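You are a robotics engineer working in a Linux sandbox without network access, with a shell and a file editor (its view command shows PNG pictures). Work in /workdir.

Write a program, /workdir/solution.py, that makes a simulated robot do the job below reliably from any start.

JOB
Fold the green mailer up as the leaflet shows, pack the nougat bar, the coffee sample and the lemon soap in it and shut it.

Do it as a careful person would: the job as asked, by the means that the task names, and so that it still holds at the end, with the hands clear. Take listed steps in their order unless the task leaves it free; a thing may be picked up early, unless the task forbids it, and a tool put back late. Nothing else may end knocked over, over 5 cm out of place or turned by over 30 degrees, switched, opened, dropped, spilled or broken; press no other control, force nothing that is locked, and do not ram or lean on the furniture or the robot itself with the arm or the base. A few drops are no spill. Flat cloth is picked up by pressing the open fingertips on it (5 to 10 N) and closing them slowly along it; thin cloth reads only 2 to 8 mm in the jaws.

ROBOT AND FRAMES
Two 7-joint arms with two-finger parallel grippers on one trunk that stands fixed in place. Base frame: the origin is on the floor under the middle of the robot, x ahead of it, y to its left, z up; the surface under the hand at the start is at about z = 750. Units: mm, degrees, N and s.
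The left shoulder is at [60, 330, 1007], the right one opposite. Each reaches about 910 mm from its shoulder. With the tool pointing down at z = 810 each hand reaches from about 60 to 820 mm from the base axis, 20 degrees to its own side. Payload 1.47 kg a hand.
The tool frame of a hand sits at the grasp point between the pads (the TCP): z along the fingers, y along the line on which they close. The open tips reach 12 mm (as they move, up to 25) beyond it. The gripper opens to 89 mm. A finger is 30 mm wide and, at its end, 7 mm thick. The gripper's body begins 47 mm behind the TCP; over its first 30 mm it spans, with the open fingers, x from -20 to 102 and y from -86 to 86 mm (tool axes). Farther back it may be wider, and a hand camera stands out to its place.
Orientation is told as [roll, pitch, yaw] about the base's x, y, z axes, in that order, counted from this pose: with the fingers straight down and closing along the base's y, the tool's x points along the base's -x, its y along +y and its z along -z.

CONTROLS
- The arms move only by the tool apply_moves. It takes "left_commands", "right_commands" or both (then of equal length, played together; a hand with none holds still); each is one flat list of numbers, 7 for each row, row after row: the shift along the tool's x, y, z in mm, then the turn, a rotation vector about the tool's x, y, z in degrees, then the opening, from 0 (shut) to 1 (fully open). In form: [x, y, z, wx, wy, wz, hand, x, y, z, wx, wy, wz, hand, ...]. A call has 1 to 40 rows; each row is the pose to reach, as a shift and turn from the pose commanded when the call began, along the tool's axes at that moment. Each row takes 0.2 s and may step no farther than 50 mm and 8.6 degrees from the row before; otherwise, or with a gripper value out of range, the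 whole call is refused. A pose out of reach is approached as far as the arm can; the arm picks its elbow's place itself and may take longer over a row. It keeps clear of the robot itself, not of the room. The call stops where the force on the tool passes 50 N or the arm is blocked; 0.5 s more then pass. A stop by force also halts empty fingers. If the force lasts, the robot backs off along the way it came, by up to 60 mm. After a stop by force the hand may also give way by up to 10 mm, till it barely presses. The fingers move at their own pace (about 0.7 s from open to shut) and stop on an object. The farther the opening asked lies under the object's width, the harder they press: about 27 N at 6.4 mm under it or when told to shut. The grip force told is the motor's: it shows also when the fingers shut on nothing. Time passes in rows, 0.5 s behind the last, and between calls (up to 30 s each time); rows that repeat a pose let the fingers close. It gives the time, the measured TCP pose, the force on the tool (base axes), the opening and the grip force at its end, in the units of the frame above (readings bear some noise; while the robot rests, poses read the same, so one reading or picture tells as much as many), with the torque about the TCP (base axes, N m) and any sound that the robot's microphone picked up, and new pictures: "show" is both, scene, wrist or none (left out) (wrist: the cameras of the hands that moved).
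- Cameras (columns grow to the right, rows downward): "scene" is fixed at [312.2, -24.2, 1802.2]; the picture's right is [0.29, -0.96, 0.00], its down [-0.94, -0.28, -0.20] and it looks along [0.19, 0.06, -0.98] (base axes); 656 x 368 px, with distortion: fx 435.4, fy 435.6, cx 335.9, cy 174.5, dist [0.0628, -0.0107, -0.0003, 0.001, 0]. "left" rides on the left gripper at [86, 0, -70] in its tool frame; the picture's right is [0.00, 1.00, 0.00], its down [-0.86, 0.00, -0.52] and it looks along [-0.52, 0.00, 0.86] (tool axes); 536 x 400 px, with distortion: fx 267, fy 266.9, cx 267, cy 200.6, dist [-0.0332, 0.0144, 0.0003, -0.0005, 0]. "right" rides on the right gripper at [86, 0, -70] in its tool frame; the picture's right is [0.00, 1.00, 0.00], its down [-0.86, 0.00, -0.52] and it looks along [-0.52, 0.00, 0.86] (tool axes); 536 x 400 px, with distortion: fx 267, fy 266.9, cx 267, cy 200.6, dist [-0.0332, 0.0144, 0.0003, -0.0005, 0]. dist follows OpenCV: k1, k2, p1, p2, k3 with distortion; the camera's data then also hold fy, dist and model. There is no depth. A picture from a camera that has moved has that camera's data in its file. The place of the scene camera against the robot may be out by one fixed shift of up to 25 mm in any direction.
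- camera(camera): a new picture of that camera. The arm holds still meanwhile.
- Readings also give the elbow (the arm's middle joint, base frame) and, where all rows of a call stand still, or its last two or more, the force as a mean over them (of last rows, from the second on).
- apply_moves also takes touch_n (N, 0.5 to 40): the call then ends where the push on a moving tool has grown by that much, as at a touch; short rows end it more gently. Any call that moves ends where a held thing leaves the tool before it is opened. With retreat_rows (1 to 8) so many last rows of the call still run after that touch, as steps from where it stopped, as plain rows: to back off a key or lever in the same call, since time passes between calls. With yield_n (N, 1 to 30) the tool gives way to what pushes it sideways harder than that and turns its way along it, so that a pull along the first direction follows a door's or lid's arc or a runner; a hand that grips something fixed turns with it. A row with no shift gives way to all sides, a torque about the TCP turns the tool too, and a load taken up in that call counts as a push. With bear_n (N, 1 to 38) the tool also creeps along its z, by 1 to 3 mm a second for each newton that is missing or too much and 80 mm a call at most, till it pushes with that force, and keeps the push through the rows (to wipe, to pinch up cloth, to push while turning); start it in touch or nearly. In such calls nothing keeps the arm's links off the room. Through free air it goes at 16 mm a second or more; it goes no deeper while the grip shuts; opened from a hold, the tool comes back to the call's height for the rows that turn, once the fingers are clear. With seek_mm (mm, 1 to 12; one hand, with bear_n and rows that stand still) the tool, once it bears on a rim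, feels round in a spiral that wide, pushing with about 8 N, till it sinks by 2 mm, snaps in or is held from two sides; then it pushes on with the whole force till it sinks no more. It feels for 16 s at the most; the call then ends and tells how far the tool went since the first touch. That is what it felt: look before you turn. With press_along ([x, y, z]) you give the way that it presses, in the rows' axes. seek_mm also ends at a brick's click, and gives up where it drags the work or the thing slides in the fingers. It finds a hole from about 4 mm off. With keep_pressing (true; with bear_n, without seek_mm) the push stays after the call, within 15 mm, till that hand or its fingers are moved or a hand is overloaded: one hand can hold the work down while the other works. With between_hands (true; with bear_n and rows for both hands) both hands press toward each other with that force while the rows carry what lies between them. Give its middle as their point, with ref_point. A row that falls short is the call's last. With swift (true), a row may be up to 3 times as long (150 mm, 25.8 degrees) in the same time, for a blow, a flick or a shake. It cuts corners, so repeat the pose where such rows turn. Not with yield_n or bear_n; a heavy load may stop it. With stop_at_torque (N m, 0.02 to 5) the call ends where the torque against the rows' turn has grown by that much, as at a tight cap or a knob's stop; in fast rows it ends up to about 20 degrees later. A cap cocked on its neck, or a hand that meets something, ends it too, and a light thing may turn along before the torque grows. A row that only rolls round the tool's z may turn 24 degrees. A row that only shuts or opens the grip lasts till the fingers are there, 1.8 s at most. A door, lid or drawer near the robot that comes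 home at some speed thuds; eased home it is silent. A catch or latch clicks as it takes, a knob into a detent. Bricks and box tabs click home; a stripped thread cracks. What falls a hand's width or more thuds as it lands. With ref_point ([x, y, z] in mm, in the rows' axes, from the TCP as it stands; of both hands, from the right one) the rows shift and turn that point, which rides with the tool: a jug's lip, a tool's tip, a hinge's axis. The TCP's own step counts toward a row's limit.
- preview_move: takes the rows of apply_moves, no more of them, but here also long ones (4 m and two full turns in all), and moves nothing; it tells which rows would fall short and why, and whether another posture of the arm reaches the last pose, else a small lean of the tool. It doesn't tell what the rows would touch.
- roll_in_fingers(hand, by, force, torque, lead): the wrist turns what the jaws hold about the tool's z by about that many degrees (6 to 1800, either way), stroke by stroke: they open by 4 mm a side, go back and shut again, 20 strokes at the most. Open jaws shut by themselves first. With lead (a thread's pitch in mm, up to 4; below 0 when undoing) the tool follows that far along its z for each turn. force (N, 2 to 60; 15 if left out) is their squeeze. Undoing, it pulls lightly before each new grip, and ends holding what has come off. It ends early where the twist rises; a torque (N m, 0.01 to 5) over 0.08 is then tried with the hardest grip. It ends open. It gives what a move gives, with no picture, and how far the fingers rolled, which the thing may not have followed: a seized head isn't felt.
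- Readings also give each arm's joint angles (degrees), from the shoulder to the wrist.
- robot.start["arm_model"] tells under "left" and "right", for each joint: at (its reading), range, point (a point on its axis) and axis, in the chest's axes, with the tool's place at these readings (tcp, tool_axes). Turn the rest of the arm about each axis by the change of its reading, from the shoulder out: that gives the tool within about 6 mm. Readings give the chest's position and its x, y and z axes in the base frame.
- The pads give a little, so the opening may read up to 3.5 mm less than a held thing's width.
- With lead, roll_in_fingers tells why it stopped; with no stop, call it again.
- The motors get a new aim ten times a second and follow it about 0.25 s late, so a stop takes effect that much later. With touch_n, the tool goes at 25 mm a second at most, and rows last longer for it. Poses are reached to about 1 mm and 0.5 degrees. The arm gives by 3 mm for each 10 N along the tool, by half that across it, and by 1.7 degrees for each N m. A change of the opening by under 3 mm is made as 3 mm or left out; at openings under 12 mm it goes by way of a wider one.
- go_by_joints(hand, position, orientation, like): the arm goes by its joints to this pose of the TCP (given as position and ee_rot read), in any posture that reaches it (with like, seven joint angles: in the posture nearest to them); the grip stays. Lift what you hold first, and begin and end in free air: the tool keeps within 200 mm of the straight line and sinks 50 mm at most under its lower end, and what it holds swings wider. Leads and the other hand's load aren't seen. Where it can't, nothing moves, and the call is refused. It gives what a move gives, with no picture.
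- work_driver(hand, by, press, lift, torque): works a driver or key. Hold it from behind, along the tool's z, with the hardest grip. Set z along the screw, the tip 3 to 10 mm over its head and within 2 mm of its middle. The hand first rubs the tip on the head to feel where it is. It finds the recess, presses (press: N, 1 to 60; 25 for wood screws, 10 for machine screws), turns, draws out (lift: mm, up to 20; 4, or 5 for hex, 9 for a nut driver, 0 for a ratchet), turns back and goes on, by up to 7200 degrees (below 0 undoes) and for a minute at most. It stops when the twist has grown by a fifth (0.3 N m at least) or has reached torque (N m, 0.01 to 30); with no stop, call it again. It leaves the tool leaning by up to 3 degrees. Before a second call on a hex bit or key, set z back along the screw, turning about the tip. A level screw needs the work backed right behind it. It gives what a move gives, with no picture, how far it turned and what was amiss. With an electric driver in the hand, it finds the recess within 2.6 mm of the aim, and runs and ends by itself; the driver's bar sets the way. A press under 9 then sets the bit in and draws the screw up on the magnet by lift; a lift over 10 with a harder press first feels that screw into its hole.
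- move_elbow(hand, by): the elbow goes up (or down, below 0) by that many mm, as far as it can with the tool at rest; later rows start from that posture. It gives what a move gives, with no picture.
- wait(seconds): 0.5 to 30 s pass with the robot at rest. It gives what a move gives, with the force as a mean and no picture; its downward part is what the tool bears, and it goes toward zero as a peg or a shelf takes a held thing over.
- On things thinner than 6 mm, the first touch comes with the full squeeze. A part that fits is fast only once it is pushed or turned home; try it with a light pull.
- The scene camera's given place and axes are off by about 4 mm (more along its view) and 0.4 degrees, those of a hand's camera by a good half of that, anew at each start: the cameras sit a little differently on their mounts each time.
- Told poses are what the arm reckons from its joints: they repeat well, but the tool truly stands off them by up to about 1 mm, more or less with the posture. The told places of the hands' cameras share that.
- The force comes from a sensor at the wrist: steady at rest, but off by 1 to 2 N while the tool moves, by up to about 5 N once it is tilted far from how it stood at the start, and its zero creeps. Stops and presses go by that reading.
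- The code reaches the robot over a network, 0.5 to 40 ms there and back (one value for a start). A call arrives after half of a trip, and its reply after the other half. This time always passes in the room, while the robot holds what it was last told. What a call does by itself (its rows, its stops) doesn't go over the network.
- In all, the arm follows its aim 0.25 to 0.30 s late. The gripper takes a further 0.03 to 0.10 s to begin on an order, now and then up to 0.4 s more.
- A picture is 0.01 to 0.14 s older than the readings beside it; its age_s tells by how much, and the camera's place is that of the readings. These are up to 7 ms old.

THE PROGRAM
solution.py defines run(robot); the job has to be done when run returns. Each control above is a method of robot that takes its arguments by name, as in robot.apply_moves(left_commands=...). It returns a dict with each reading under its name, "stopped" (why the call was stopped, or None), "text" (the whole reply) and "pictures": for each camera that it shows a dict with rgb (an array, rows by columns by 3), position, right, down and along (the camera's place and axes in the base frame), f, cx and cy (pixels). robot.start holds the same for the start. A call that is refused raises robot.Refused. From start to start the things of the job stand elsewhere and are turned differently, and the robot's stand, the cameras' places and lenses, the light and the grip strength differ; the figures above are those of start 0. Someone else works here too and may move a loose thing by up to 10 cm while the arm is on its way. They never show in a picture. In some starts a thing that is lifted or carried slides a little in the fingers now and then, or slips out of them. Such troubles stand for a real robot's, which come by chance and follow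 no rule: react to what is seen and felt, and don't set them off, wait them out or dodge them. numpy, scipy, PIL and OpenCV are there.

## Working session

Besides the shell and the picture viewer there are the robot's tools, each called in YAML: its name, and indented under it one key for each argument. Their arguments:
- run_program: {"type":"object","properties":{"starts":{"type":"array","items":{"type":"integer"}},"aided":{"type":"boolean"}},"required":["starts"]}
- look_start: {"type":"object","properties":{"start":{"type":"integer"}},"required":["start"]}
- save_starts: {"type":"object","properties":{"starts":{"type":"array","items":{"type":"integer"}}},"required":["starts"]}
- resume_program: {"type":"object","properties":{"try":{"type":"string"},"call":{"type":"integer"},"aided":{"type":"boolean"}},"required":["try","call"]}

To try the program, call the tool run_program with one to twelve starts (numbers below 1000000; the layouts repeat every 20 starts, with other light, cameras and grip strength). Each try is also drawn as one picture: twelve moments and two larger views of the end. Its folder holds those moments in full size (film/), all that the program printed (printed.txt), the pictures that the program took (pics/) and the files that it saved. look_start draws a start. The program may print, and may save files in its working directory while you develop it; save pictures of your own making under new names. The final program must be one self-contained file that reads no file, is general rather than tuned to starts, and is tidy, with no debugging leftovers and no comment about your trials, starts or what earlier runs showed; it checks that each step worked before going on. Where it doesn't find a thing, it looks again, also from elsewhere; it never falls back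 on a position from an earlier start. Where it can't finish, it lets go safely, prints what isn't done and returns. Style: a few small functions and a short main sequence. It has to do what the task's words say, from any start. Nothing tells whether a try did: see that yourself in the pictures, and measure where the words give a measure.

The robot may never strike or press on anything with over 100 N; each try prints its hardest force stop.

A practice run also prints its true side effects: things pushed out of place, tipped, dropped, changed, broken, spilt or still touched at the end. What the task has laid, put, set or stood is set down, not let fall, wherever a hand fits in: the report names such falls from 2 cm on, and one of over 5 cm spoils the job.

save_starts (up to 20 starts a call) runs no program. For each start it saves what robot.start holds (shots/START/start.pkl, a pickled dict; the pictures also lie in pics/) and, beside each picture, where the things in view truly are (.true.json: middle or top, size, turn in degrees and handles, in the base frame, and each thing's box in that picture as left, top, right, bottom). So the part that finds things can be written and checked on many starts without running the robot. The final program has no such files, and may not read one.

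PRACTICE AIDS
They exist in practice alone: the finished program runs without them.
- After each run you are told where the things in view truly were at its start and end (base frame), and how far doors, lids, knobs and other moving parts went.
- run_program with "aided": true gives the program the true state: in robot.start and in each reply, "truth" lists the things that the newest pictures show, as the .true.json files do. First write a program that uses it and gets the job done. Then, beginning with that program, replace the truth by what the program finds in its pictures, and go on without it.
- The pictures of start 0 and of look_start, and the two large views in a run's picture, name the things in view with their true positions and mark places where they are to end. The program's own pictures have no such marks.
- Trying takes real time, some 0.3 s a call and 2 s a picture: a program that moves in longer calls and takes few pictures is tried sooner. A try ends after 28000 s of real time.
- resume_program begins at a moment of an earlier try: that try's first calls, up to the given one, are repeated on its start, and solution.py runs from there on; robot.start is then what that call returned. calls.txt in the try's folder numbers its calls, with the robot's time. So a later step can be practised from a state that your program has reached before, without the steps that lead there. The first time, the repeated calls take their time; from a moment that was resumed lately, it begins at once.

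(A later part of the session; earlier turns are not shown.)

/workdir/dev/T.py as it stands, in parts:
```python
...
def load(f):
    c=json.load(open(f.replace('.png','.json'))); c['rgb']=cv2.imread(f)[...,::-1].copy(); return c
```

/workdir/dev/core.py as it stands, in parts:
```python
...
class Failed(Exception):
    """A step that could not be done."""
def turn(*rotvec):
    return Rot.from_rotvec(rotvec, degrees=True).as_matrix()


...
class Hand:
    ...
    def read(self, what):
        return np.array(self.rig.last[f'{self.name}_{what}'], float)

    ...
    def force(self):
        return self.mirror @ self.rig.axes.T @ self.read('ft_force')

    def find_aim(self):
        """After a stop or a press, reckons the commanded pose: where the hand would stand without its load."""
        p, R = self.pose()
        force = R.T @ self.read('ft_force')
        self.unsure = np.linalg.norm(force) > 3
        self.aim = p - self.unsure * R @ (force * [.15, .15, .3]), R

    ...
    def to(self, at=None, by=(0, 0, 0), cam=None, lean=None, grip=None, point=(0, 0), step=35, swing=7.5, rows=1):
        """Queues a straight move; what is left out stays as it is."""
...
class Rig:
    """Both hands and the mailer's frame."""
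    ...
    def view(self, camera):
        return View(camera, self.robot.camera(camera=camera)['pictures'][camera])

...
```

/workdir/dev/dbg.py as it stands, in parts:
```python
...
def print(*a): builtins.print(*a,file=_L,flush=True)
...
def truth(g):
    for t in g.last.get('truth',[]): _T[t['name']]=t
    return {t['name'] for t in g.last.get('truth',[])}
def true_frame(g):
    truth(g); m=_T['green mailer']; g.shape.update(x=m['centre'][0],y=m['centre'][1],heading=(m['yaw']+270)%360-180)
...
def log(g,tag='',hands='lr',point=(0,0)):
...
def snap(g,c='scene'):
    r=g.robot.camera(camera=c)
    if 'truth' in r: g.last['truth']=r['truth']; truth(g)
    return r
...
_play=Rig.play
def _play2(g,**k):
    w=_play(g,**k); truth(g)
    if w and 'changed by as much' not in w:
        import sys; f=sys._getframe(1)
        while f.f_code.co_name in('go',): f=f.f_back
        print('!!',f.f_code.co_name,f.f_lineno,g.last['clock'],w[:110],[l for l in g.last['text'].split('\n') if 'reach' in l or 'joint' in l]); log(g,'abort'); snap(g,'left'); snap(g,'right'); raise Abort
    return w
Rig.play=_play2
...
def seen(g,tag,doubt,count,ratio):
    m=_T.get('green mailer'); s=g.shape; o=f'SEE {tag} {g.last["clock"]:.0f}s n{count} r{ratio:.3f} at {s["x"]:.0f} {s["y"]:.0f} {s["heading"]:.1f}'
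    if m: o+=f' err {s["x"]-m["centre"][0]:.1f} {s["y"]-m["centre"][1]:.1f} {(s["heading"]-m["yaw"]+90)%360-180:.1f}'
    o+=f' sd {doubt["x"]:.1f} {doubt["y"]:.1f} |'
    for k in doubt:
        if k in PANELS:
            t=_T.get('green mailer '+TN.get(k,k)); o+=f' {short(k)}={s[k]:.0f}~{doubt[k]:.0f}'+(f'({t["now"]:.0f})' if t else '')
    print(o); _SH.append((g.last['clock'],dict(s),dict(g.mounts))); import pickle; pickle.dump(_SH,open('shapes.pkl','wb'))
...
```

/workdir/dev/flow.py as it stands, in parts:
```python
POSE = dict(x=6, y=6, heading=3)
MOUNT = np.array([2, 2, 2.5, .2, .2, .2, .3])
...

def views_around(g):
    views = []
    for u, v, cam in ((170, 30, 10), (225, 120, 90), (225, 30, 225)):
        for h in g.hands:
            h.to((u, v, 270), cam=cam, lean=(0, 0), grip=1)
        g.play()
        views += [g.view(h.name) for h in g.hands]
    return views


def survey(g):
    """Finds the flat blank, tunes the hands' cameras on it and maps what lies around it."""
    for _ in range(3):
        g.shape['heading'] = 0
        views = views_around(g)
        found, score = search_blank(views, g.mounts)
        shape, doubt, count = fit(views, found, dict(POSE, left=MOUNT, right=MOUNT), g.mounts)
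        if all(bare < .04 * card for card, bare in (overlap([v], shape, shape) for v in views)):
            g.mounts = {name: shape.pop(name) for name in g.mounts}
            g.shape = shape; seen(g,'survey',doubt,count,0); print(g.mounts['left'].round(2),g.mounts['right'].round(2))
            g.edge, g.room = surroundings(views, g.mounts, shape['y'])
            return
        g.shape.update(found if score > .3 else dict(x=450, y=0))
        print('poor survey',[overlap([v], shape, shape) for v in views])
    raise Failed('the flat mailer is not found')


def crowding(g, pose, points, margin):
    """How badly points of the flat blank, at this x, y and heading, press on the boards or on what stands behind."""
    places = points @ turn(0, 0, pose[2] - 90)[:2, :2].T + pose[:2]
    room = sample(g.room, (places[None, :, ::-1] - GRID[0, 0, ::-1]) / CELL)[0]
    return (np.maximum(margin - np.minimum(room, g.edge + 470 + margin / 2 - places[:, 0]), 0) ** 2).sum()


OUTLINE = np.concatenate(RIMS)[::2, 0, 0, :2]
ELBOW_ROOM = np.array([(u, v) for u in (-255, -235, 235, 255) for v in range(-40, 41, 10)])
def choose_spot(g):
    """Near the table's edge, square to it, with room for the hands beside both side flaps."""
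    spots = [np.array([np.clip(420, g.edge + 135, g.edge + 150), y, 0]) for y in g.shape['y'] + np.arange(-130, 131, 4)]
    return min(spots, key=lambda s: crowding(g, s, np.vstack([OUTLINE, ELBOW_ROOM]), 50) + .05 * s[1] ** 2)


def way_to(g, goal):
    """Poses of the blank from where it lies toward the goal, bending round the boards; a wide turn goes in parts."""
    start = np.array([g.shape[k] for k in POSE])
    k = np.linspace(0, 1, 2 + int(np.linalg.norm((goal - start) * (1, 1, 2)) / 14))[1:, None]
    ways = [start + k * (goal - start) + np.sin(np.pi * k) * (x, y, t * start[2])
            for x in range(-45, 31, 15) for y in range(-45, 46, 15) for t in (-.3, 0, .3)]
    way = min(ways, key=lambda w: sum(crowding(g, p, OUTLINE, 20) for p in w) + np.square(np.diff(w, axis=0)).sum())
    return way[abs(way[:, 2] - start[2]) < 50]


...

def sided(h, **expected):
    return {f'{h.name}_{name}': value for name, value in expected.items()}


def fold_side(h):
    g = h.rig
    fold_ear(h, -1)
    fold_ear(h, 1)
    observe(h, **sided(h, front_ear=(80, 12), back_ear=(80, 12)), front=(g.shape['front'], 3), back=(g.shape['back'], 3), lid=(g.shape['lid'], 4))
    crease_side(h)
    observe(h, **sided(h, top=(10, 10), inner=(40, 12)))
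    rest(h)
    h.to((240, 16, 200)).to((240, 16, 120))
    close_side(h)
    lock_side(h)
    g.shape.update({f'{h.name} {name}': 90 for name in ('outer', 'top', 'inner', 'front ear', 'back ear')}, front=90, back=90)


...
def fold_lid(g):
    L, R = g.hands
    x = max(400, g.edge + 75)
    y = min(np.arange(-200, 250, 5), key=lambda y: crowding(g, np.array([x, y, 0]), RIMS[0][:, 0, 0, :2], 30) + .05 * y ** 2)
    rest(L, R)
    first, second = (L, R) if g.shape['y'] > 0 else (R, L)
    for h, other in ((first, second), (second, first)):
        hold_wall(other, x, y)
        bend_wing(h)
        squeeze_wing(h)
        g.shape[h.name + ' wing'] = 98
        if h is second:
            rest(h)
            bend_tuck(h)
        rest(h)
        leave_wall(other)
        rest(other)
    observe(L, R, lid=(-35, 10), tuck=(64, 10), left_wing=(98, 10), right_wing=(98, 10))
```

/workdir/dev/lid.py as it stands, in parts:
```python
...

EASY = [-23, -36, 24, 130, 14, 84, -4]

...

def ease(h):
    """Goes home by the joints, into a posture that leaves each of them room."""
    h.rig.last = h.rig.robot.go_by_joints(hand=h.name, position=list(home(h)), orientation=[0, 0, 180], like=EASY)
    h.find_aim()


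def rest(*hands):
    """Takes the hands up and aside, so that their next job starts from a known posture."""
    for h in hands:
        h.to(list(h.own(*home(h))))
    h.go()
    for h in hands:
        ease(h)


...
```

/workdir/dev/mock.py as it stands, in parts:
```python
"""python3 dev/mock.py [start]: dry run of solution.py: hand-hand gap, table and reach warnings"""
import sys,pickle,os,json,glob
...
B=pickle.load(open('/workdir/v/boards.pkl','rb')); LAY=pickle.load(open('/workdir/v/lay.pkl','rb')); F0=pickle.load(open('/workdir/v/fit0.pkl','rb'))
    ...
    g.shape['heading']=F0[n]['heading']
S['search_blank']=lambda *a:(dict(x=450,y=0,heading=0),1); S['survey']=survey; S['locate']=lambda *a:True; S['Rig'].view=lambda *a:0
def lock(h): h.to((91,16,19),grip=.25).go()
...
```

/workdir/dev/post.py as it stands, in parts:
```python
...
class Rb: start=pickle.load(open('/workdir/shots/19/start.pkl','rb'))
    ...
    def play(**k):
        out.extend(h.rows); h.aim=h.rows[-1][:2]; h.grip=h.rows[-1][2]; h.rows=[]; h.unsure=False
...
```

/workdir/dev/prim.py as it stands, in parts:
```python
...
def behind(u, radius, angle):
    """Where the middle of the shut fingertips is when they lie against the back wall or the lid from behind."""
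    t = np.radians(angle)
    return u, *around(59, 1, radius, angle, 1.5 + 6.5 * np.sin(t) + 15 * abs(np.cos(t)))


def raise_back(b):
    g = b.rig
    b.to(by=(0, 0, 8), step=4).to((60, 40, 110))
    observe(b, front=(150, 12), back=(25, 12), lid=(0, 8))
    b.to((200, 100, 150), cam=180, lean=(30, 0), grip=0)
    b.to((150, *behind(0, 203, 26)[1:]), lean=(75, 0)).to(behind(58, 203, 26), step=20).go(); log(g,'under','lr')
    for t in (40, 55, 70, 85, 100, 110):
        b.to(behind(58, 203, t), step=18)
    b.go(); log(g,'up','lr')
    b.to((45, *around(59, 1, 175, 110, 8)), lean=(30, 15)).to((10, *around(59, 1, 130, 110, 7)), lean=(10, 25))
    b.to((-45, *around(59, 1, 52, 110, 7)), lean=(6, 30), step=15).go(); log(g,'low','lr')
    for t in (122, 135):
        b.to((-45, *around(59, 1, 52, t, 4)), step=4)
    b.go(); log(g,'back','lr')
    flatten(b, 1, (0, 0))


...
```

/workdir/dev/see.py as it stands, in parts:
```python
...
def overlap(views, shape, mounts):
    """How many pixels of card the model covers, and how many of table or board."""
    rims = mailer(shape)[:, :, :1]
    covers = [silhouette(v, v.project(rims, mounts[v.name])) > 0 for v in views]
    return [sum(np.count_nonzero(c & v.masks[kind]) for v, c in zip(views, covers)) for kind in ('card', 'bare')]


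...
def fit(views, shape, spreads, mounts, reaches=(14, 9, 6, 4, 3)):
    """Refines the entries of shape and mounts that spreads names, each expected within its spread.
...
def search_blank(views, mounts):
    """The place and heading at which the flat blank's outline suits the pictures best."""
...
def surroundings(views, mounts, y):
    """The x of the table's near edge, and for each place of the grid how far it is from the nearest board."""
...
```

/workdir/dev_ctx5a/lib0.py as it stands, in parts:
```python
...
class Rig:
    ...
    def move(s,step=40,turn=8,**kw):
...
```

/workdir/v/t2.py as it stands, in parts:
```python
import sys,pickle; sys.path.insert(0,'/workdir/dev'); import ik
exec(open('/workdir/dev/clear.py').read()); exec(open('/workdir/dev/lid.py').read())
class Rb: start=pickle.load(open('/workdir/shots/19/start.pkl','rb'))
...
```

```bash
cd /workdir && python3 - <<'E'
s=open('dev/flow.py').read()
a=s.index("def way_to(g, goal):"); b=s.index("def sided(")
s=s[:a]+'''def next_pose(g, start, goal):
    """A pose on the blank's way to the goal, which bends round the boards; a long way goes in parts."""
    k = np.linspace(0, 1, 13)[1:, None]
    ways = [start + k * (goal - start) + np.sin(np.pi * k) * (x, y, t * start[2])
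            for x in range(-45, 31, 15) for y in range(-45, 46, 15) for t in (-.3, 0, .3)]
    way = min(ways, key=lambda w: sum(crowding(g, p, OUTLINE, 20) for p in w) + np.square(np.diff(w, axis=0)).sum())
    return way[(abs(way - start) < (60, 60, 36)).all(1)][-1]


def drag(g, start, move):
    """Both hands press on the blank and stroke it by a shift and turn. They go farther than that, as they slip."""
    for k in np.linspace(-.35, 1.35, 11):
        g.shape.update(zip(POSE, start + k * move - (0, 0, start[2] + move[2] / 2)))
        for h in g.hands:
            h.to((100, 0, None), cam=0, lean=(0, 0), grip=0)
            if k < -.3:
                h.to((100, 0, 20)).to((100, 0, 5), step=8).to((100, 0, -.5), step=2)
        if k < -.3:
            g.play(); log(g,'hold')
    _play(g); log(g,'drag')
    for h in g.hands:
        h.to((None, None, 12), step=6).to((150, 0, 200))
    g.play()
    g.shape.update(zip(POSE, start + move))


def place_blank(g):
    survey(g, STATIONS, left=MOUNT, right=MOUNT)
    g.edge, g.room = surroundings(g.views, g.mounts, g.shape['y'])
    goal = choose_spot(g); print('edge',g.edge,'goal',goal)
    rest(*g.hands)
    for _ in range(14):
        start = np.array([g.shape[k] for k in POSE])
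        if (abs(start - goal) < (5, 8, 2.5)).all():
            return rest(*g.hands)
        drag(g, start, next_pose(g, start, goal) - start)
        survey(g, STATIONS[:1])
    raise Failed('the mailer does not slide into place')


'''+s[b:]
a=s.index("def views_around(g):"); b=s.index("def crowding(")
s=s[:a]+'''STATIONS = (170, 30, 10), (225, 120, 90), (225, 30, 225)


def views_around(g, stations):
    views = []
    g.shape['heading'] = 0
    for u, v, cam in stations:
        for h in g.hands:
            h.to((u, v, 270), cam=cam, lean=(0, 0), grip=1)
        g.play()
        views += [g.view(h.name) for h in g.hands]
    return views


def survey(g, stations, **tuned):
    """Finds the flat blank, and tunes the named cameras on it."""
    for _ in range(3):
        g.views = views_around(g, stations)
        found, score = search_blank(g.views, g.mounts)
        shape, doubt, count = fit(g.views, found, {**POSE, **tuned}, g.mounts)
        if count > 200 and all(bare < .04 * card for card, bare in (overlap([v], shape, shape) for v in g.views)):
            g.mounts = {name: shape.pop(name) for name in g.mounts}
            g.shape = shape; seen(g,'survey',doubt,count,0)
            return
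        print('poor survey',count,[overlap([v], shape, shape) for v in g.views])
        g.shape.update(found if score > .3 else dict(x=450, y=0))
        stations = STATIONS
    raise Failed('the flat mailer is not found')


'''+s[b:]
s=s.replace("    rest(h)\n    h.to((240, 16, 200))","    rest(h, like=ELBOW_IN)\n    h.to((240, 16, 200))")
open('dev/flow.py','w').write(s)
s=open('dev/lid.py').read()
s=s.replace("EASY = [-23, -36, 24, 130, 14, 84, -4]","ELBOW_UP = [12, -32, 0, 126, 0, 85, 12]\nELBOW_IN = [-23, -36, 24, 130, 14, 84, -4]")
s=s.replace("def ease(h):","def ease(h, like=ELBOW_UP):").replace("like=EASY","like=like").replace("def rest(*hands):","def rest(*hands, like=ELBOW_UP):").replace("        ease(h)\n","        ease(h, like)\n")
open('dev/lid.py','w').write(s)
s=open('dev/mock.py').read()
a=s.index("def survey(g):"); b=s.index("S['search_blank']")
s=s[:a]+'''def survey(g,st,**k):
    n=g.robot.k; g.views=0
    if hasattr(g,'edge'):
        t=g.shape['heading']; S['views_around'](g,st); g.shape['heading']=t; return
    g.shape=dict(x=F0[n]['x'],y=F0[n]['y'],heading=0)
    m=np.ones(S['GRID'].shape[:2],np.uint8)
    for P in B[n][1]: cv2.fillPoly(m,[np.int32((P-S['GRID'][0,0])[:,::-1]/3)],0)
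    g.robot.room=3*cv2.distanceTransform(m,cv2.DIST_L2,5); S['surroundings']=lambda *a:(B[n][0],g.robot.room)
    S['views_around'](g,st); g.robot.note='at %.0f %.0f %.0f'%(F0[n]['x'],F0[n]['y'],F0[n]['heading'])
    g.shape['heading']=F0[n]['heading']
'''+s[b:]
open('dev/mock.py','w').write(s)
s=open('dev/dbg.py').read()
s=s.replace("w[:110],[l for l in g.last['text'].split('\\n') if 'reach' in l or 'joint' in l]","w[:90],[l for l in g.last['text'].split('\\n') if 'reach' in l or 'joint angles' in l]")
open('dev/dbg.py','w').write(s)
E
dev/B see prim lid shut flow e14; VEL=999 python3 dev/mock.py $(seq 0 19) | cut -c1-120 | grep -B1 -v "^=="; dev/B see prim lid shut flow e15
```

```text
== 7 calls 154 at 428 -50 -1 [405 -48] [400 0]
 83 close_side:641<fold_side r {'board': 2}
 109 close_side:641<fold_side l {'board': 2}
--
== 11 calls 158 at 528 61 -11 [490 139] [430 0]
 46 raise_back:580<fold_tray l {'reach': 6, 'margin': 1}
 50 flatten:553<raise_back l {'reach': 57, 'margin': 1}
 63 release_walls:599<fold_tray lr {'reach': 169, 'margin': 1}
--
== 17 calls 154 at 426 76 -20 [407 133] [400 0]
 83 close_side:641<fold_side r {'board': 3}
```

run_program:
  starts: [15,13]
  aided: true

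```text
start 15: the program ran to its end; ended at 151 s after 80 calls; force stops 2, the hardest at 50 N; side effects: none; picture: runs/063_start15/film.png
truly, at the start (base frame, mm): green mailer middle [402.0, -50.0, 751.0], turned 20.0 degrees; nougat bar middle [509.0, 295.0, 767.0], turned -108.0 degrees; green mailer inside top [400.0, -46.0, 753.0], turned 20.0 degrees; coffee sample middle [440.0, -307.0, 767.0], turned -155.0 degrees; lemon soap middle [485.0, -388.0, 767.0], turned -146.0 degrees; green mailer right back ear middle [480.0, 72.0, 751.0], turned to 0.0 degrees (shut 90.0, open 0.0); green mailer right lid wing middle [437.0, 151.0, 751.0], turned to 0.0 degrees (shut 90.0, open 0.0); green mailer back wall middle [371.0, 33.0, 751.0], turned to -0.0 degrees (shut 90.0, open 0.0); green mailer lid middle [341.0, 114.0, 751.0], turned to -0.0 degrees (shut 90.0, open 0.0); green mailer right outer wall middle [517.0, -7.0, 751.0], turned to -0.0 degrees (shut 90.0, open 0.0); green mailer right wall top middle [547.0, 4.0, 751.0], turned to 0.0 degrees (shut 90.0, open 0.0); green mailer right inner wall middle [577.0, 15.0, 751.0], turned to 0.0 degrees (shut 90.0, open 0.0); green mailer tuck flap middle [312.0, 191.0, 751.0], turned to -0.0 degrees (shut 90.0, open 0.0); left sample board middle [509.0, 295.0, 754.0], turned -111.0 degrees; green mailer right front ear middle [541.0, -91.0, 751.0], turned to -0.0 degrees (shut 90.0, open 0.0); right sample board middle [462.0, -347.0, 754.0], turned -151.0 degrees
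truly, at the end (base frame, mm): green mailer middle [357.0, 0.0, 752.0], turned -90.0 degrees; nougat bar middle [512.0, 299.0, 767.0], turned -107.0 degrees; green mailer inside top [361.0, 0.0, 753.0], turned -90.0 degrees; coffee sample middle [440.0, -307.0, 767.0], turned -155.0 degrees; lemon soap middle [485.0, -388.0, 767.0], turned -146.0 degrees; left sample board middle [512.0, 299.0, 754.0], turned -110.0 degrees; right sample board middle [462.0, -347.0, 754.0], turned -151.0 degrees; green mailer right inner wall middle [358.0, -186.0, 752.0], turned to 0.0 degrees (shut 90.0, open 0.0); green mailer right wall top middle [358.0, -155.0, 752.0], turned to 0.1 degrees (shut 90.0, open 0.0); green mailer right back ear middle [444.0, -115.0, 752.0], turned to 0.4 degrees (shut 90.0, open 0.0); green mailer left inner wall middle [356.0, 187.0, 752.0], turned to 0.1 degrees (shut 90.0, open 0.0); green mailer left back ear middle [443.0, 117.0, 752.0], turned to 0.3 degrees (shut 90.0, open 0.0); green mailer left lid wing middle [532.0, 105.0, 752.0], turned to 0.3 degrees (shut 90.0, open 0.0); green mailer right outer wall middle [358.0, -122.0, 752.0], turned to -0.0 degrees (shut 90.0, open 0.0); green mailer left wall top middle [356.0, 155.0, 752.0], turned to 0.2 degrees (shut 90.0, open 0.0); green mailer right lid wing middle [533.0, -102.0, 752.0], turned to 0.4 degrees (shut 90.0, open 0.0)
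truly, parts that move: green mailer right back ear turns from 90 (shut) to 0 (open) degrees: 0 at the start, 0 to 0.4 on the way, 0.4 at the end; green mailer right lid wing turns from 90 (shut) to 0 (open) degrees: 0 at the start, 0 to 0.4 on the way, 0.4 at the end; green mailer back wall turns from 90 (shut) to 0 (open) degrees: -0 at the start, -0 to -0 on the way, -0 at the end; green mailer lid turns from 90 (shut) to 0 (open) degrees: -0 at the start, -0 to 0.1 on the way, 0 at the end; green mailer right outer wall turns from 90 (shut) to 0 (open) degrees: -0 at the start, -0 to -0 on the way, -0 at the end; green mailer right wall top turns from 90 (shut) to 0 (open) degrees: 0 at the start, 0 to 0.1 on the way, 0.1 at the end; green mailer right inner wall turns from 90 (shut) to 0 (open) degrees: 0 at the start, 0 to 0 on the way, 0 at the end; green mailer tuck flap turns from 90 (shut) to 0 (open) degrees: -0 at the start, -0 to -0 on the way, -0 at the end

start 13: the program ran to its end; ended at 83 s after 44 calls; force stops 1, the hardest at 50 N; side effects: none; picture: runs/063_start13/film.png
truly, at the start (base frame, mm): green mailer middle [397.0, 216.0, 751.0], turned -66.0 degrees; nougat bar middle [567.0, 599.0, 767.0], turned 162.0 degrees; green mailer inside top [400.0, 217.0, 753.0], turned -66.0 degrees; coffee sample middle [479.0, -133.0, 767.0], turned 122.0 degrees; lemon soap middle [405.0, -188.0, 767.0], turned 131.0 degrees; green mailer left back ear middle [429.0, 357.0, 751.0], turned to 0.0 degrees (shut 90.0, open 0.0); green mailer left lid wing middle [515.0, 382.0, 751.0], turned to 0.0 degrees (shut 90.0, open 0.0); green mailer left inner wall middle [321.0, 386.0, 751.0], turned to 0.0 degrees (shut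 90.0, open 0.0); green mailer left wall top middle [334.0, 357.0, 751.0], turned to 0.0 degrees (shut 90.0, open 0.0); green mailer left outer wall middle [347.0, 328.0, 751.0], turned to -0.0 degrees (shut 90.0, open 0.0); left sample board middle [567.0, 599.0, 754.0], turned 159.0 degrees; green mailer back wall middle [477.0, 252.0, 751.0], turned to -0.0 degrees (shut 90.0, open 0.0); green mailer right inner wall middle [473.0, 45.0, 751.0], turned to 0.0 degrees (shut 90.0, open 0.0); green mailer lid middle [556.0, 287.0, 751.0], turned to -0.0 degrees (shut 90.0, open 0.0); green mailer right wall top middle [460.0, 74.0, 751.0], turned to 0.0 degrees (shut 90.0, open 0.0); green mailer left front ear middle [270.0, 286.0, 751.0], turned to -0.0 degrees (shut 90.0, open 0.0)
truly, at the end (base frame, mm): green mailer middle [356.0, 189.0, 751.0], turned -89.0 degrees; nougat bar middle [567.0, 599.0, 767.0], turned 162.0 degrees; green mailer inside top [360.0, 189.0, 753.0], turned -89.0 degrees; coffee sample middle [479.0, -133.0, 767.0], turned 122.0 degrees; lemon soap middle [405.0, -188.0, 767.0], turned 131.0 degrees; left sample board middle [567.0, 599.0, 754.0], turned 159.0 degrees; right sample board middle [443.0, -160.0, 754.0], turned 126.0 degrees; green mailer right inner wall middle [360.0, 3.0, 752.0], turned to 0.0 degrees (shut 90.0, open 0.0); green mailer right wall top middle [359.0, 34.0, 752.0], turned to 0.3 degrees (shut 90.0, open 0.0); green mailer right back ear middle [445.0, 75.0, 752.0], turned to 0.0 degrees (shut 90.0, open 0.0); green mailer right lid wing middle [533.0, 90.0, 752.0], turned to 0.0 degrees (shut 90.0, open 0.0); green mailer right outer wall middle [358.0, 67.0, 752.0], turned to 0.0 degrees (shut 90.0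, open 0.0); green mailer right front ear middle [271.0, 71.0, 752.0], turned to 0.0 degrees (shut 90.0, open 0.0); green mailer left lid wing middle [529.0, 296.0, 752.0], turned to 0.0 degrees (shut 90.0, open 0.0); green mailer left inner wall middle [352.0, 376.0, 752.0], turned to 0.0 degrees (shut 90.0, open 0.0); green mailer left back ear middle [440.0, 307.0, 752.0], turned to 0.1 degrees (shut 90.0, open 0.0)
truly, parts that move: green mailer left back ear turns from 90 (shut) to 0 (open) degrees: 0 at the start, 0 to 0.1 on the way, 0.1 at the end; green mailer left lid wing turns from 90 (shut) to 0 (open) degrees: 0 at the start, 0 to 0 on the way, 0 at the end; green mailer left inner wall turns from 90 (shut) to 0 (open) degrees: 0 at the start, 0 to 0 on the way, 0 at the end; green mailer left wall top turns from 90 (shut) to 0 (open) degrees: 0 at the start, 0 to 0.1 on the way, 0.1 at the end; green mailer left outer wall turns from 90 (shut) to 0 (open) degrees: -0 at the start, -0 to -0 on the way, -0 at the end; green mailer back wall turns from 90 (shut) to 0 (open) degrees: -0 at the start, -0 to -0 on the way, 0 at the end; green mailer right inner wall turns from 90 (shut) to 0 (open) degrees: 0 at the start, 0 to 0 on the way, 0 at the end; green mailer lid turns from 90 (shut) to 0 (open) degrees: -0 at the start, -0 to -0 on the way, -0 at the end
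```

```bash
cd /workdir && for s in 15 13; do echo "== $s"; grep -v "^hold" runs/063_start$s/log.txt | cut -c1-160; done
```

```text
== 15
SEE survey 19s n1300 r0.000 at 403 -48 110.5 err 1.2 1.6 0.5 sd 0.3 0.2 |
edge 207.0 goal [357.           1.61342475   0.        ]
drag    39s |l 101.0 0.3 2.6 F 2.2 -4.3 12.9 |r 99.4 1.6 2.4 F -0.5 3.1 7.2 |  BOX -12 37 1 y123 t0 
SEE survey 43s n599 r0.000 at 399 -50 100.0 err 0.7 0.2 0.0 sd 0.3 0.2 |
drag    51s |l 101.0 0.6 2.8 F 2.4 -4.6 12.3 |r 99.7 1.7 2.5 F -0.1 3.6 7.6 |  BOX -21 47 1 y115 t0 
SEE survey 55s n586 r0.000 at 396 -48 86.7 err 1.1 1.1 -0.3 sd 0.3 0.2 |
drag    64s |l 103.0 -2.0 3.1 F 0.2 0.4 0.5 |r 96.7 18.9 2.7 F 0.6 -1.0 2.5 |  BOX -21 45 2 y104 t0 STOP:row 10 (right hand): the force on the tool passed 
SEE survey 67s n573 r0.000 at 394 -42 78.6 err 1.3 0.9 -0.4 sd 0.3 0.2 |
drag    76s |l 101.1 0.4 2.7 F 2.0 -3.8 11.8 |r 97.9 2.3 2.6 F 0.5 2.8 9.3 |  BOX -19 43 2 y91 t0 
SEE survey 80s n542 r0.000 at 391 -40 64.1 err 0.7 0.4 0.1 sd 0.3 0.3 |
drag    88s |l 101.2 0.5 2.9 F 1.7 -3.3 11.6 |r 97.5 3.1 2.5 F 1.1 5.1 9.2 |  BOX -19 40 1 y73 t0 
SEE survey 92s n555 r0.000 at 372 -30 43.7 err 0.3 0.4 -0.3 sd 0.3 0.3 |
drag    100s |l 87.7 -26.5 3.0 F 0.1 -2.0 3.6 |r 96.9 48.0 2.5 F 0.3 -0.6 2.9 |  BOX 1 17 1 y54 t0 STOP:row 8 (left hand): the force on the tool passed i 
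SEE survey 104s n596 r0.000 at 376 -17 24.2 err -0.0 1.3 0.2 sd 0.2 0.4 |
drag    112s |l 99.9 0.7 3.0 F -0.2 -2.9 10.2 |r 98.7 3.0 2.3 F 2.1 4.7 11.4 |  BOX -3 18 1 y25 t0 
SEE survey 116s n596 r0.000 at 367 6 3.3 err -0.0 0.9 0.3 sd 0.2 0.4 |
drag    124s |l 99.7 2.0 2.8 F 2.7 1.8 7.1 |r 98.0 3.2 2.4 F -0.1 2.8 7.1 |  BOX -1 4 1 y3 t0 
SEE survey 128s n611 r0.000 at 357 1 0.3 err 0.2 0.7 0.3 sd 0.2 0.4 |
== 13
SEE survey 19s n1370 r0.000 at 397 216 24.2 err -0.2 0.2 0.2 sd 0.2 0.3 |
edge 204.0 goal [354.         190.16767291   0.        ]
drag    39s |l 115.7 -1.9 2.9 F -0.3 -0.1 1.1 |r 85.3 27.7 2.7 F 1.6 -0.4 4.7 |  BOX -21 23 1 y27 t0 STOP:row 10 (left hand): the force on the tool passed  
SEE survey 42s n634 r0.000 at 368 193 6.6 err 0.4 0.5 0.6 sd 0.2 0.3 |
drag    50s |l 101.3 2.0 2.8 F 2.3 1.4 7.1 |r 99.6 0.8 2.4 F 0.5 2.8 5.2 |  BOX -2 8 1 y7 t0 
SEE survey 54s n638 r0.000 at 356 190 1.4 err -0.1 0.8 0.4 sd 0.2 0.3 |
```

```bash
cd /workdir && sed -n 10,20p runs/063_start13/calls.txt; grep hold runs/063_start13/log.txt | cut -c1-150; cat > dev/e17.py <<'E'
def main(robot):
    g=Rig(robot); L,R=g.hands; snap(g); true_frame(g)
    start=np.array([397,216,24.2]); move=np.array([354,190.2,0])-start
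    for h in g.hands: h.find_aim(); h.unsure=False; h.grip=0
    for k in np.linspace(-.35, 1.35, 21)[1:]:
        g.shape.update(zip(POSE, start + k * move - (0, 0, start[2] + move[2] / 2)))
        for h in g.hands: h.to((100, 0, None), cam=0, lean=(0, 0), grip=0)
        w=_play(g); truth(g); log(g,'k%.2f'%k); print('    ',g.last['left_moment'],g.last['left_joint angles'],g.last['left_opening'],g.last['left_ee_rot'])
        if w: print(g.last['text'][:900]); break
E
dev/B see prim lid shut flow e17
```

```text
10 19.1 s camera
11 19.1 s camera
12 23.1 s apply_moves
13 26.5 s go_by_joints
14 30.1 s go_by_joints
15 36.4 s apply_moves
16 38.8 s apply_moves
17 40.9 s apply_moves
18 42.3 s apply_moves
19 42.3 s camera
20 42.4 s camera
hold    36s |l 100.4 0.7 2.7 F 1.7 -4.0 11.2 |r 100.3 1.0 2.3 F -0.3 0.7 2.5 |  BOX 4 -17 1 y3 t0 
hold    48s |l 100.1 0.1 2.7 F 0.7 -2.8 8.4 |r 99.6 -0.2 2.3 F 0.8 -0.4 3.5 |  BOX 1 -6 1 y0 t0 
```

resume_program:
  try: "063_start13"
  call: 15
  aided: true

```text
start 13: the program ran to its end; ended at 52 s after 21 calls; force stops 0; side effects: sample box is still touched; sample box front is still touched; sample box right front ear is still touched; sample box right side is still touched; sample box left side is still touched; picture: runs/064_start13/film.png
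truly, at the start (base frame, mm): green mailer middle [397.0, 216.0, 751.0], turned -66.0 degrees; nougat bar middle [567.0, 599.0, 767.0], turned 162.0 degrees; green mailer inside top [400.0, 217.0, 753.0], turned -66.0 degrees; coffee sample middle [479.0, -133.0, 767.0], turned 122.0 degrees; lemon soap middle [405.0, -188.0, 767.0], turned 131.0 degrees; green mailer left back ear middle [429.0, 357.0, 751.0], turned to 0.0 degrees (shut 90.0, open 0.0); green mailer left lid wing middle [515.0, 382.0, 751.0], turned to 0.0 degrees (shut 90.0, open 0.0); green mailer left inner wall middle [321.0, 386.0, 751.0], turned to 0.0 degrees (shut 90.0, open 0.0); green mailer left wall top middle [334.0, 357.0, 751.0], turned to 0.0 degrees (shut 90.0, open 0.0); green mailer left outer wall middle [347.0, 328.0, 751.0], turned to -0.0 degrees (shut 90.0, open 0.0); left sample board middle [567.0, 599.0, 754.0], turned 159.0 degrees; green mailer back wall middle [477.0, 252.0, 751.0], turned to -0.0 degrees (shut 90.0, open 0.0); green mailer right inner wall middle [473.0, 45.0, 751.0], turned to 0.0 degrees (shut 90.0, open 0.0); green mailer lid middle [556.0, 287.0, 751.0], turned to -0.0 degrees (shut 90.0, open 0.0); green mailer right wall top middle [460.0, 74.0, 751.0], turned to 0.0 degrees (shut 90.0, open 0.0); green mailer left front ear middle [270.0, 286.0, 751.0], turned to -0.0 degrees (shut 90.0, open 0.0)
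truly, at the end (base frame, mm): green mailer middle [360.0, 185.0, 751.0], turned -87.0 degrees; nougat bar middle [567.0, 599.0, 767.0], turned 162.0 degrees; green mailer inside top [364.0, 185.0, 753.0], turned -87.0 degrees; coffee sample middle [479.0, -133.0, 767.0], turned 122.0 degrees; lemon soap middle [405.0, -188.0, 767.0], turned 131.0 degrees; green mailer right front ear middle [279.0, 65.0, 751.0], turned to -0.0 degrees (shut 90.0, open 0.0); green mailer left outer wall middle [354.0, 307.0, 752.0], turned to 0.0 degrees (shut 90.0, open 0.0); green mailer right outer wall middle [366.0, 63.0, 751.0], turned to 0.0 degrees (shut 90.0, open 0.0); green mailer left wall top middle [353.0, 340.0, 752.0], turned to 0.0 degrees (shut 90.0, open 0.0); green mailer left back ear middle [441.0, 305.0, 752.0], turned to 0.1 degrees (shut 90.0, open 0.0); green mailer right wall top middle [367.0, 30.0, 752.0], turned to 0.1 degrees (shut 90.0, open 0.0); green mailer left inner wall middle [351.0, 371.0, 752.0], turned to -0.0 degrees (shut 90.0, open 0.0); green mailer front wall middle [272.0, 181.0, 751.0], turned to 0.0 degrees (shut 90.0, open 0.0); green mailer left front ear middle [268.0, 297.0, 752.0], turned to 0.0 degrees (shut 90.0, open 0.0); green mailer right inner wall middle [369.0, -2.0, 752.0], turned to 0.0 degrees (shut 90.0, open 0.0); green mailer back wall middle [448.0, 189.0, 751.0], turned to 0.0 degrees (shut 90.0, open 0.0)
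truly, parts that move: green mailer left back ear turns from 90 (shut) to 0 (open) degrees: 0 at the start, 0 to 0.1 on the way, 0.1 at the end; green mailer left lid wing turns from 90 (shut) to 0 (open) degrees: 0 at the start, 0 to 0 on the way, 0 at the end; green mailer left inner wall turns from 90 (shut) to 0 (open) degrees: 0 at the start, 0 to 0 on the way, -0 at the end; green mailer left wall top turns from 90 (shut) to 0 (open) degrees: 0 at the start, 0 to 0 on the way, 0 at the end; green mailer left outer wall turns from 90 (shut) to 0 (open) degrees: -0 at the start, -0 to -0 on the way, 0 at the end; green mailer back wall turns from 90 (shut) to 0 (open) degrees: -0 at the start, -0 to -0 on the way, 0 at the end; green mailer right inner wall turns from 90 (shut) to 0 (open) degrees: 0 at the start, 0 to 0 on the way, 0 at the end; green mailer lid turns from 90 (shut) to 0 (open) degrees: -0 at the start, -0 to -0 on the way, -0 at the end
```

```bash
cd /workdir && dev/L 150 | sed 's/|  BOX.*STOP/STOP/; s/|  BOX.*//' | paste - - | cut -c1-230
```

```text
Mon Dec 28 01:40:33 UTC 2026	/workdir/runs/064_start13
k-0.26  37s |l 101.1 1.8 2.8 F 3.4 0.1 8.9 |r 100.6 0.9 2.4 F -0.5 2.1 3.1 	     [0.03, -0.02, -0.04] [-12.8, -4.7, 15.4, 159.9, 2.9, 24.6, 108.4] 0.0 [0.0, 0.0, -71.6]
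k-0.18  38s |l 100.9 1.9 2.9 F 3.9 -0.0 9.4 |r 100.4 0.4 2.4 F 0.0 2.2 3.5 	     [-0.04, -0.02, 0.01] [-12.6, -4.6, 15.4, 159.8, 2.8, 24.7, 106.7] 0.0 [0.0, 0.1, -73.5]
k-0.09  39s |l 100.7 2.0 2.6 F 2.4 1.3 8.0 |r 100.8 -0.1 2.3 F -0.3 1.4 4.1 	     [0.01, -0.04, -0.02] [-12.2, -4.8, 15.4, 160.2, 2.9, 24.1, 104.9] 0.0 [0.4, 0.0, -75.5]
k-0.01  39s |l 100.7 1.6 2.8 F 3.1 0.7 8.0 |r 100.8 0.3 2.3 F -0.7 2.4 4.5 	     [0.01, -0.03, -0.03] [-12.0, -4.8, 15.3, 160.1, 2.9, 24.4, 103.2] 0.0 [0.1, 0.0, -77.5]
k0.08   40s |l 101.1 2.1 2.9 F 4.4 0.2 9.7 |r 101.2 0.3 2.5 F 0.9 2.7 7.0 	     [0.0, 0.0, -0.01] [-11.8, -4.7, 15.3, 160.0, 2.8, 24.5, 101.1] 0.0 [0.1, 0.1, -79.8]
k0.16   41s |l 101.1 1.8 2.9 F 2.9 0.6 9.9 |r 100.7 -0.3 2.4 F -0.1 2.1 5.0 	     [-0.01, 0.04, -0.03] [-11.5, -4.9, 15.4, 160.3, 2.9, 24.0, 99.4] 0.0 [0.4, 0.0, -81.8]
k0.25   42s |l 101.6 2.3 2.8 F 4.8 1.3 8.2 |r 100.7 -0.4 2.4 F -0.4 2.1 5.5 	     [0.03, -0.05, 0.0] [-11.2, -4.8, 15.4, 160.2, 2.8, 24.2, 98.0] 0.0 [0.3, 0.1, -83.6]
k0.33   42s |l 101.2 1.4 2.8 F 4.7 0.1 9.3 |r 101.0 -0.7 2.3 F -0.3 1.9 5.3 	     [-0.02, 0.06, -0.02] [-10.9, -4.8, 15.5, 160.0, 2.8, 24.6, 96.3] 0.0 [0.0, 0.1, -85.7]
k0.42   43s |l 101.5 2.0 2.8 F 4.5 -0.3 9.9 |r 100.9 -0.3 2.5 F 0.2 2.4 5.2 	     [0.02, 0.04, 0.0] [-10.6, -4.7, 15.5, 160.0, 2.7, 24.5, 94.3] 0.0 [0.1, 0.1, -88.0]
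k0.50   44s |l 101.2 1.4 2.7 F 4.0 -0.7 10.7 |r 100.2 -0.2 2.3 F 0.2 1.6 5.6 	     [-0.07, 0.02, 0.02] [-10.2, -4.9, 15.6, 160.3, 2.8, 24.0, 92.8] 0.0 [0.4, 0.1, -90.0]
k0.59   45s |l 101.3 1.4 2.8 F 4.6 -0.8 9.5 |r 100.9 0.2 2.2 F -0.3 2.7 5.6 	     [0.02, -0.04, -0.04] [-9.9, -4.7, 15.6, 159.9, 2.8, 24.6, 90.8] 0.0 [0.0, 0.1, -92.3]
k0.67   46s |l 101.5 1.9 2.9 F 5.1 0.6 9.0 |r 100.9 0.1 2.6 F 1.3 1.5 7.5 	     [-0.02, -0.03, 0.01] [-9.6, -4.8, 15.7, 160.2, 2.9, 24.0, 89.4] 0.0 [0.5, 0.1, -94.1]
k0.76   46s |l 101.4 1.6 2.9 F 4.6 0.1 9.0 |r 100.7 -0.0 2.6 F 0.2 2.1 6.2 	     [0.02, -0.04, -0.02] [-9.2, -4.7, 15.8, 160.0, 3.0, 24.4, 87.5] 0.0 [0.2, 0.1, -96.3]
k0.84   47s |l 101.5 1.3 2.7 F 5.2 -0.4 9.9 |r 100.3 -0.3 2.5 F -0.2 2.7 6.1 	     [0.0, 0.0, -0.04] [-8.9, -4.6, 15.9, 159.8, 3.0, 24.6, 86.0] 0.0 [0.0, 0.0, -98.3]
k0.93   48s |l 101.5 1.2 2.8 F 4.8 -0.8 10.1 |r 100.9 -0.1 2.3 F -0.2 2.4 6.1 	     [0.06, 0.0, -0.02] [-8.5, -4.6, 16.1, 159.9, 2.8, 24.5, 84.6] 0.0 [0.1, 0.1, -100.4]
k1.01   49s |l 101.3 0.8 2.9 F 4.9 -0.0 9.1 |r 100.4 -0.3 2.5 F -0.2 2.3 5.8 	     [0.05, 0.06, 0.01] [-8.1, -4.7, 16.3, 160.0, 2.9, 24.3, 83.1] 0.0 [0.2, 0.2, -102.4]
k1.10   50s |l 101.9 0.9 2.8 F 4.3 -2.0 9.9 |r 100.2 -0.7 2.5 F -1.3 1.9 5.4 	     [-0.01, 0.0, -0.05] [-7.8, -4.4, 16.4, 159.6, 2.7, 24.8, 81.7] 0.0 [-0.1, 0.1, -104.4]
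k1.18   50s |l 101.6 1.2 2.8 F 4.2 -1.2 10.0 |r 100.2 -0.2 2.3 F -0.9 2.4 6.2 	     [0.0, 0.04, 0.02] [-7.4, -4.5, 16.6, 159.7, 2.6, 24.5, 80.3] 0.0 [0.1, 0.2, -106.6]
k1.27   51s |l 102.1 0.9 2.9 F 4.3 -0.4 9.5 |r 100.0 -0.3 2.4 F -1.6 1.9 6.1 	     [0.02, 0.01, -0.01] [-7.0, -4.5, 16.8, 159.7, 2.5, 24.6, 78.6] 0.0 [0.0, 0.2, -108.7]
k1.35   52s |l 101.7 0.1 2.7 F 5.1 -2.7 10.9 |r 100.7 -0.5 2.6 F -0.1 1.9 7.6 	     [0.06, 0.03, -0.01] [-6.6, -4.4, 16.9, 159.5, 2.5, 24.9, 77.1] 0.0 [-0.2, 0.2, -110.9]
```

```bash
cd /workdir && python3 - <<'E'
s=open('dev/flow.py').read()
s=s.replace("""    spots = [np.array([np.clip(420, g.edge + 135, g.edge + 150), y, 0]) for y in g.shape['y'] + np.arange(-130, 131, 4)]
    return min(spots, key=lambda s: crowding(g, s, np.vstack([OUTLINE, ELBOW_ROOM]), 50) + .05 * s[1] ** 2)""",
"""    spots = [np.array([g.edge + x, g.shape['y'] + y, 0]) for x in range(135, 171, 7) for y in range(-130, 131, 4)]
    return min(spots, key=lambda s: crowding(g, s, np.vstack([OUTLINE, ELBOW_ROOM]), 50) + .05 * s[1] ** 2 + .1 * (s[0] - 420) ** 2)""")
s=s.replace("np.minimum(room, g.edge + 470 + margin / 2 - places[:, 0])","np.minimum(room, g.edge + 460 + margin - places[:, 0])")
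s=s.replace("""            g.play(); log(g,'hold')
    _play(g); log(g,'drag')""","""            g.play(); log(g,'hold')
            for h in g.hands:
                h.to(by=(0, 0, np.clip((h.force()[2] - 8) / 2.5, -3, 3)))
    _play(g, touch_n=25); log(g,'drag')""")
open('dev/flow.py','w').write(s)
E
dev/B see prim lid shut flow e14; VEL=999 python3 dev/mock.py $(seq 0 19) | cut -c1-120 | sed 's/calls ... at//' | paste -sd' ' | sed 's/ == /\n/g' | column -c 200;  VEL=999 N=20 python3 dev/mock.py -v 11 | cut -c1-170 | head -12
```

```text
== 11 calls 158 at 528 61 -11 [490 139] [430 0]
 46 raise_back:580<fold_tray l {'reach': 6, 'margin': 1} [[-11, 102, 20, -2, 53, 99, -103]]
 47 raise_back:583<fold_tray l {'reach': 196, 'margin': 1} [[-17, 92, 0, -2, 74, 130, -95]]
 48 raise_back:585<fold_tray l {'reach': 191, 'margin': 1} [[16, 87, -37, -2, 53, 125, -68]]
 49 raise_back:588<fold_tray l {'reach': 57, 'margin': 1} [[17, 88, -40, -2, 57, 126, -67]]
 50 flatten:553<raise_back l {'reach': 57, 'margin': 1} [[17, 88, -43, -2, 59, 126, -67]]
 51 flatten:553<raise_back l {'reach': 57, 'margin': 1} [[16, 88, -45, -2, 62, 126, -67]]
 52 flatten:553<raise_back l {'reach': 57, 'margin': 1} [[16, 88, -48, -2, 64, 126, -67]]
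 53 flatten:553<raise_back l {'reach': 57, 'margin': 1} [[16, 88, -50, -2, 66, 126, -67]]
 54 flatten:553<raise_back l {'reach': 57, 'margin': 1} [[16, 88, -52, -2, 68, 126, -67]]
 55 flatten:553<raise_back l {'reach': 57, 'margin': 1} [[16, 88, -54, -2, 70, 127, -67]]
 56 flatten:553<raise_back l {'reach': 57, 'margin': 1} [[16, 88, -56, -2, 72, 127, -67]]bash: column: command not found
```

```bash
cd /workdir && python3 - <<'E'
s=open('dev/prim.py').read()
s=s.replace("b.to((150, *behind(0, 203, 26)[1:]), lean=(75, 0)).to(behind(58, 203, 26), step=20)","b.to((105, behind(0, 203, 26)[1], 140), lean=(75, 0)).to(behind(100, 203, 26)).to(behind(58, 203, 26), step=20)")
open('dev/prim.py','w').write(s)
s=open('dev/mock.py').read()
s=s.replace("lambda *a:(B[n][0],","lambda *a:(B[n][0]+float(os.environ.get('DX',0)),")
open('dev/mock.py','w').write(s)
E
dev/B see prim lid shut flow e14; VEL=999 python3 dev/mock.py $(seq 0 19) | cut -c1-120 | sed 's/calls ... at//' | paste -sd' ' | sed 's/ == /\n/g' | paste - - -;  DX=10 VEL=999 N=20 python3 dev/mock.py  11 12 | cut -c1-170 | head -12
```

```text
== 0  429 37 -35 [418 -1] [400 0]	1  402 -1 -0 [354 1] [400 0]	2  397 13 1 [340 15] [400 0]
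3  472 59 -5 [440 49] [400 0]	4  493 72 34 [440 50] [400 0]	5  373 -45 17 [375 33] [400 0]
6  420 24 7 [418 2] [400 0]	7  428 -50 -1 [428 -50] [400 0]  79 close_side:641<fold_side r {'board': 2}	8  415 30 14 [411 -16] [400 0]
9  446 31 20 [397 53] [400 0]	10  367 -90 -6 [375 -12] [400 0]	11  528 61 -11 [490 139] [430 0]
12  515 155 20 [490 81] [430 0]	13  394 215 24 [347 185] [400 60]	14  477 41 20 [440 -1] [400 0]
15  402 -49 111 [340 5] [400 0]	16  387 19 5 [375 1] [400 0]	17  426 76 -20 [412 133] [400 0]  83 close_side:641<fold_side r {'board': 3}
18  383 72 7 [361 34] [400 0]	19  432 8 6 [390 -6] [400 0]	
== 11 calls 158 at 528 61 -11 [500 143] [440 0]
 149 bend_tuck:728<fold_lid r {'reach': 22}
== 12 calls 158 at 515 155 20 [500 85] [440 0]
 149 bend_tuck:728<fold_lid r {'reach': 22}
```

```bash
cd /workdir && python3 - <<'E'
s=open('dev/flow.py').read()
s=s.replace("np.array([g.edge + x, g.shape['y'] + y, 0]) for x in range(135, 171, 7) for y in range(-130, 131, 4)]","np.array([x, g.shape['y'] + y, 0])\n             for x in np.arange(np.clip(420, g.edge + 135, g.edge + 150), g.edge + 171, 5) for y in range(-130, 131, 4)]")
s=s.replace("g.edge + 75","g.edge + 70")
open('dev/flow.py','w').write(s)
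import pickle,cv2,numpy as np
rows=[]
for r in('063_start15','063_start13'):
    D=pickle.load(open(f'runs/{r}/items.pkl','rb'))
    rows.append([cv2.resize(d[2]['rgb'][:,:,::-1],None,fx=.75,fy=.75,interpolation=cv2.INTER_AREA) for d in D])
im=np.vstack([np.hstack([r[i] for i in idx]) for r in rows for idx in((0,2,4),(1,3,5))])
cv2.imwrite('v/a.png',im); print(im.shape)
E
```

```text
(1200, 1206, 3)
```

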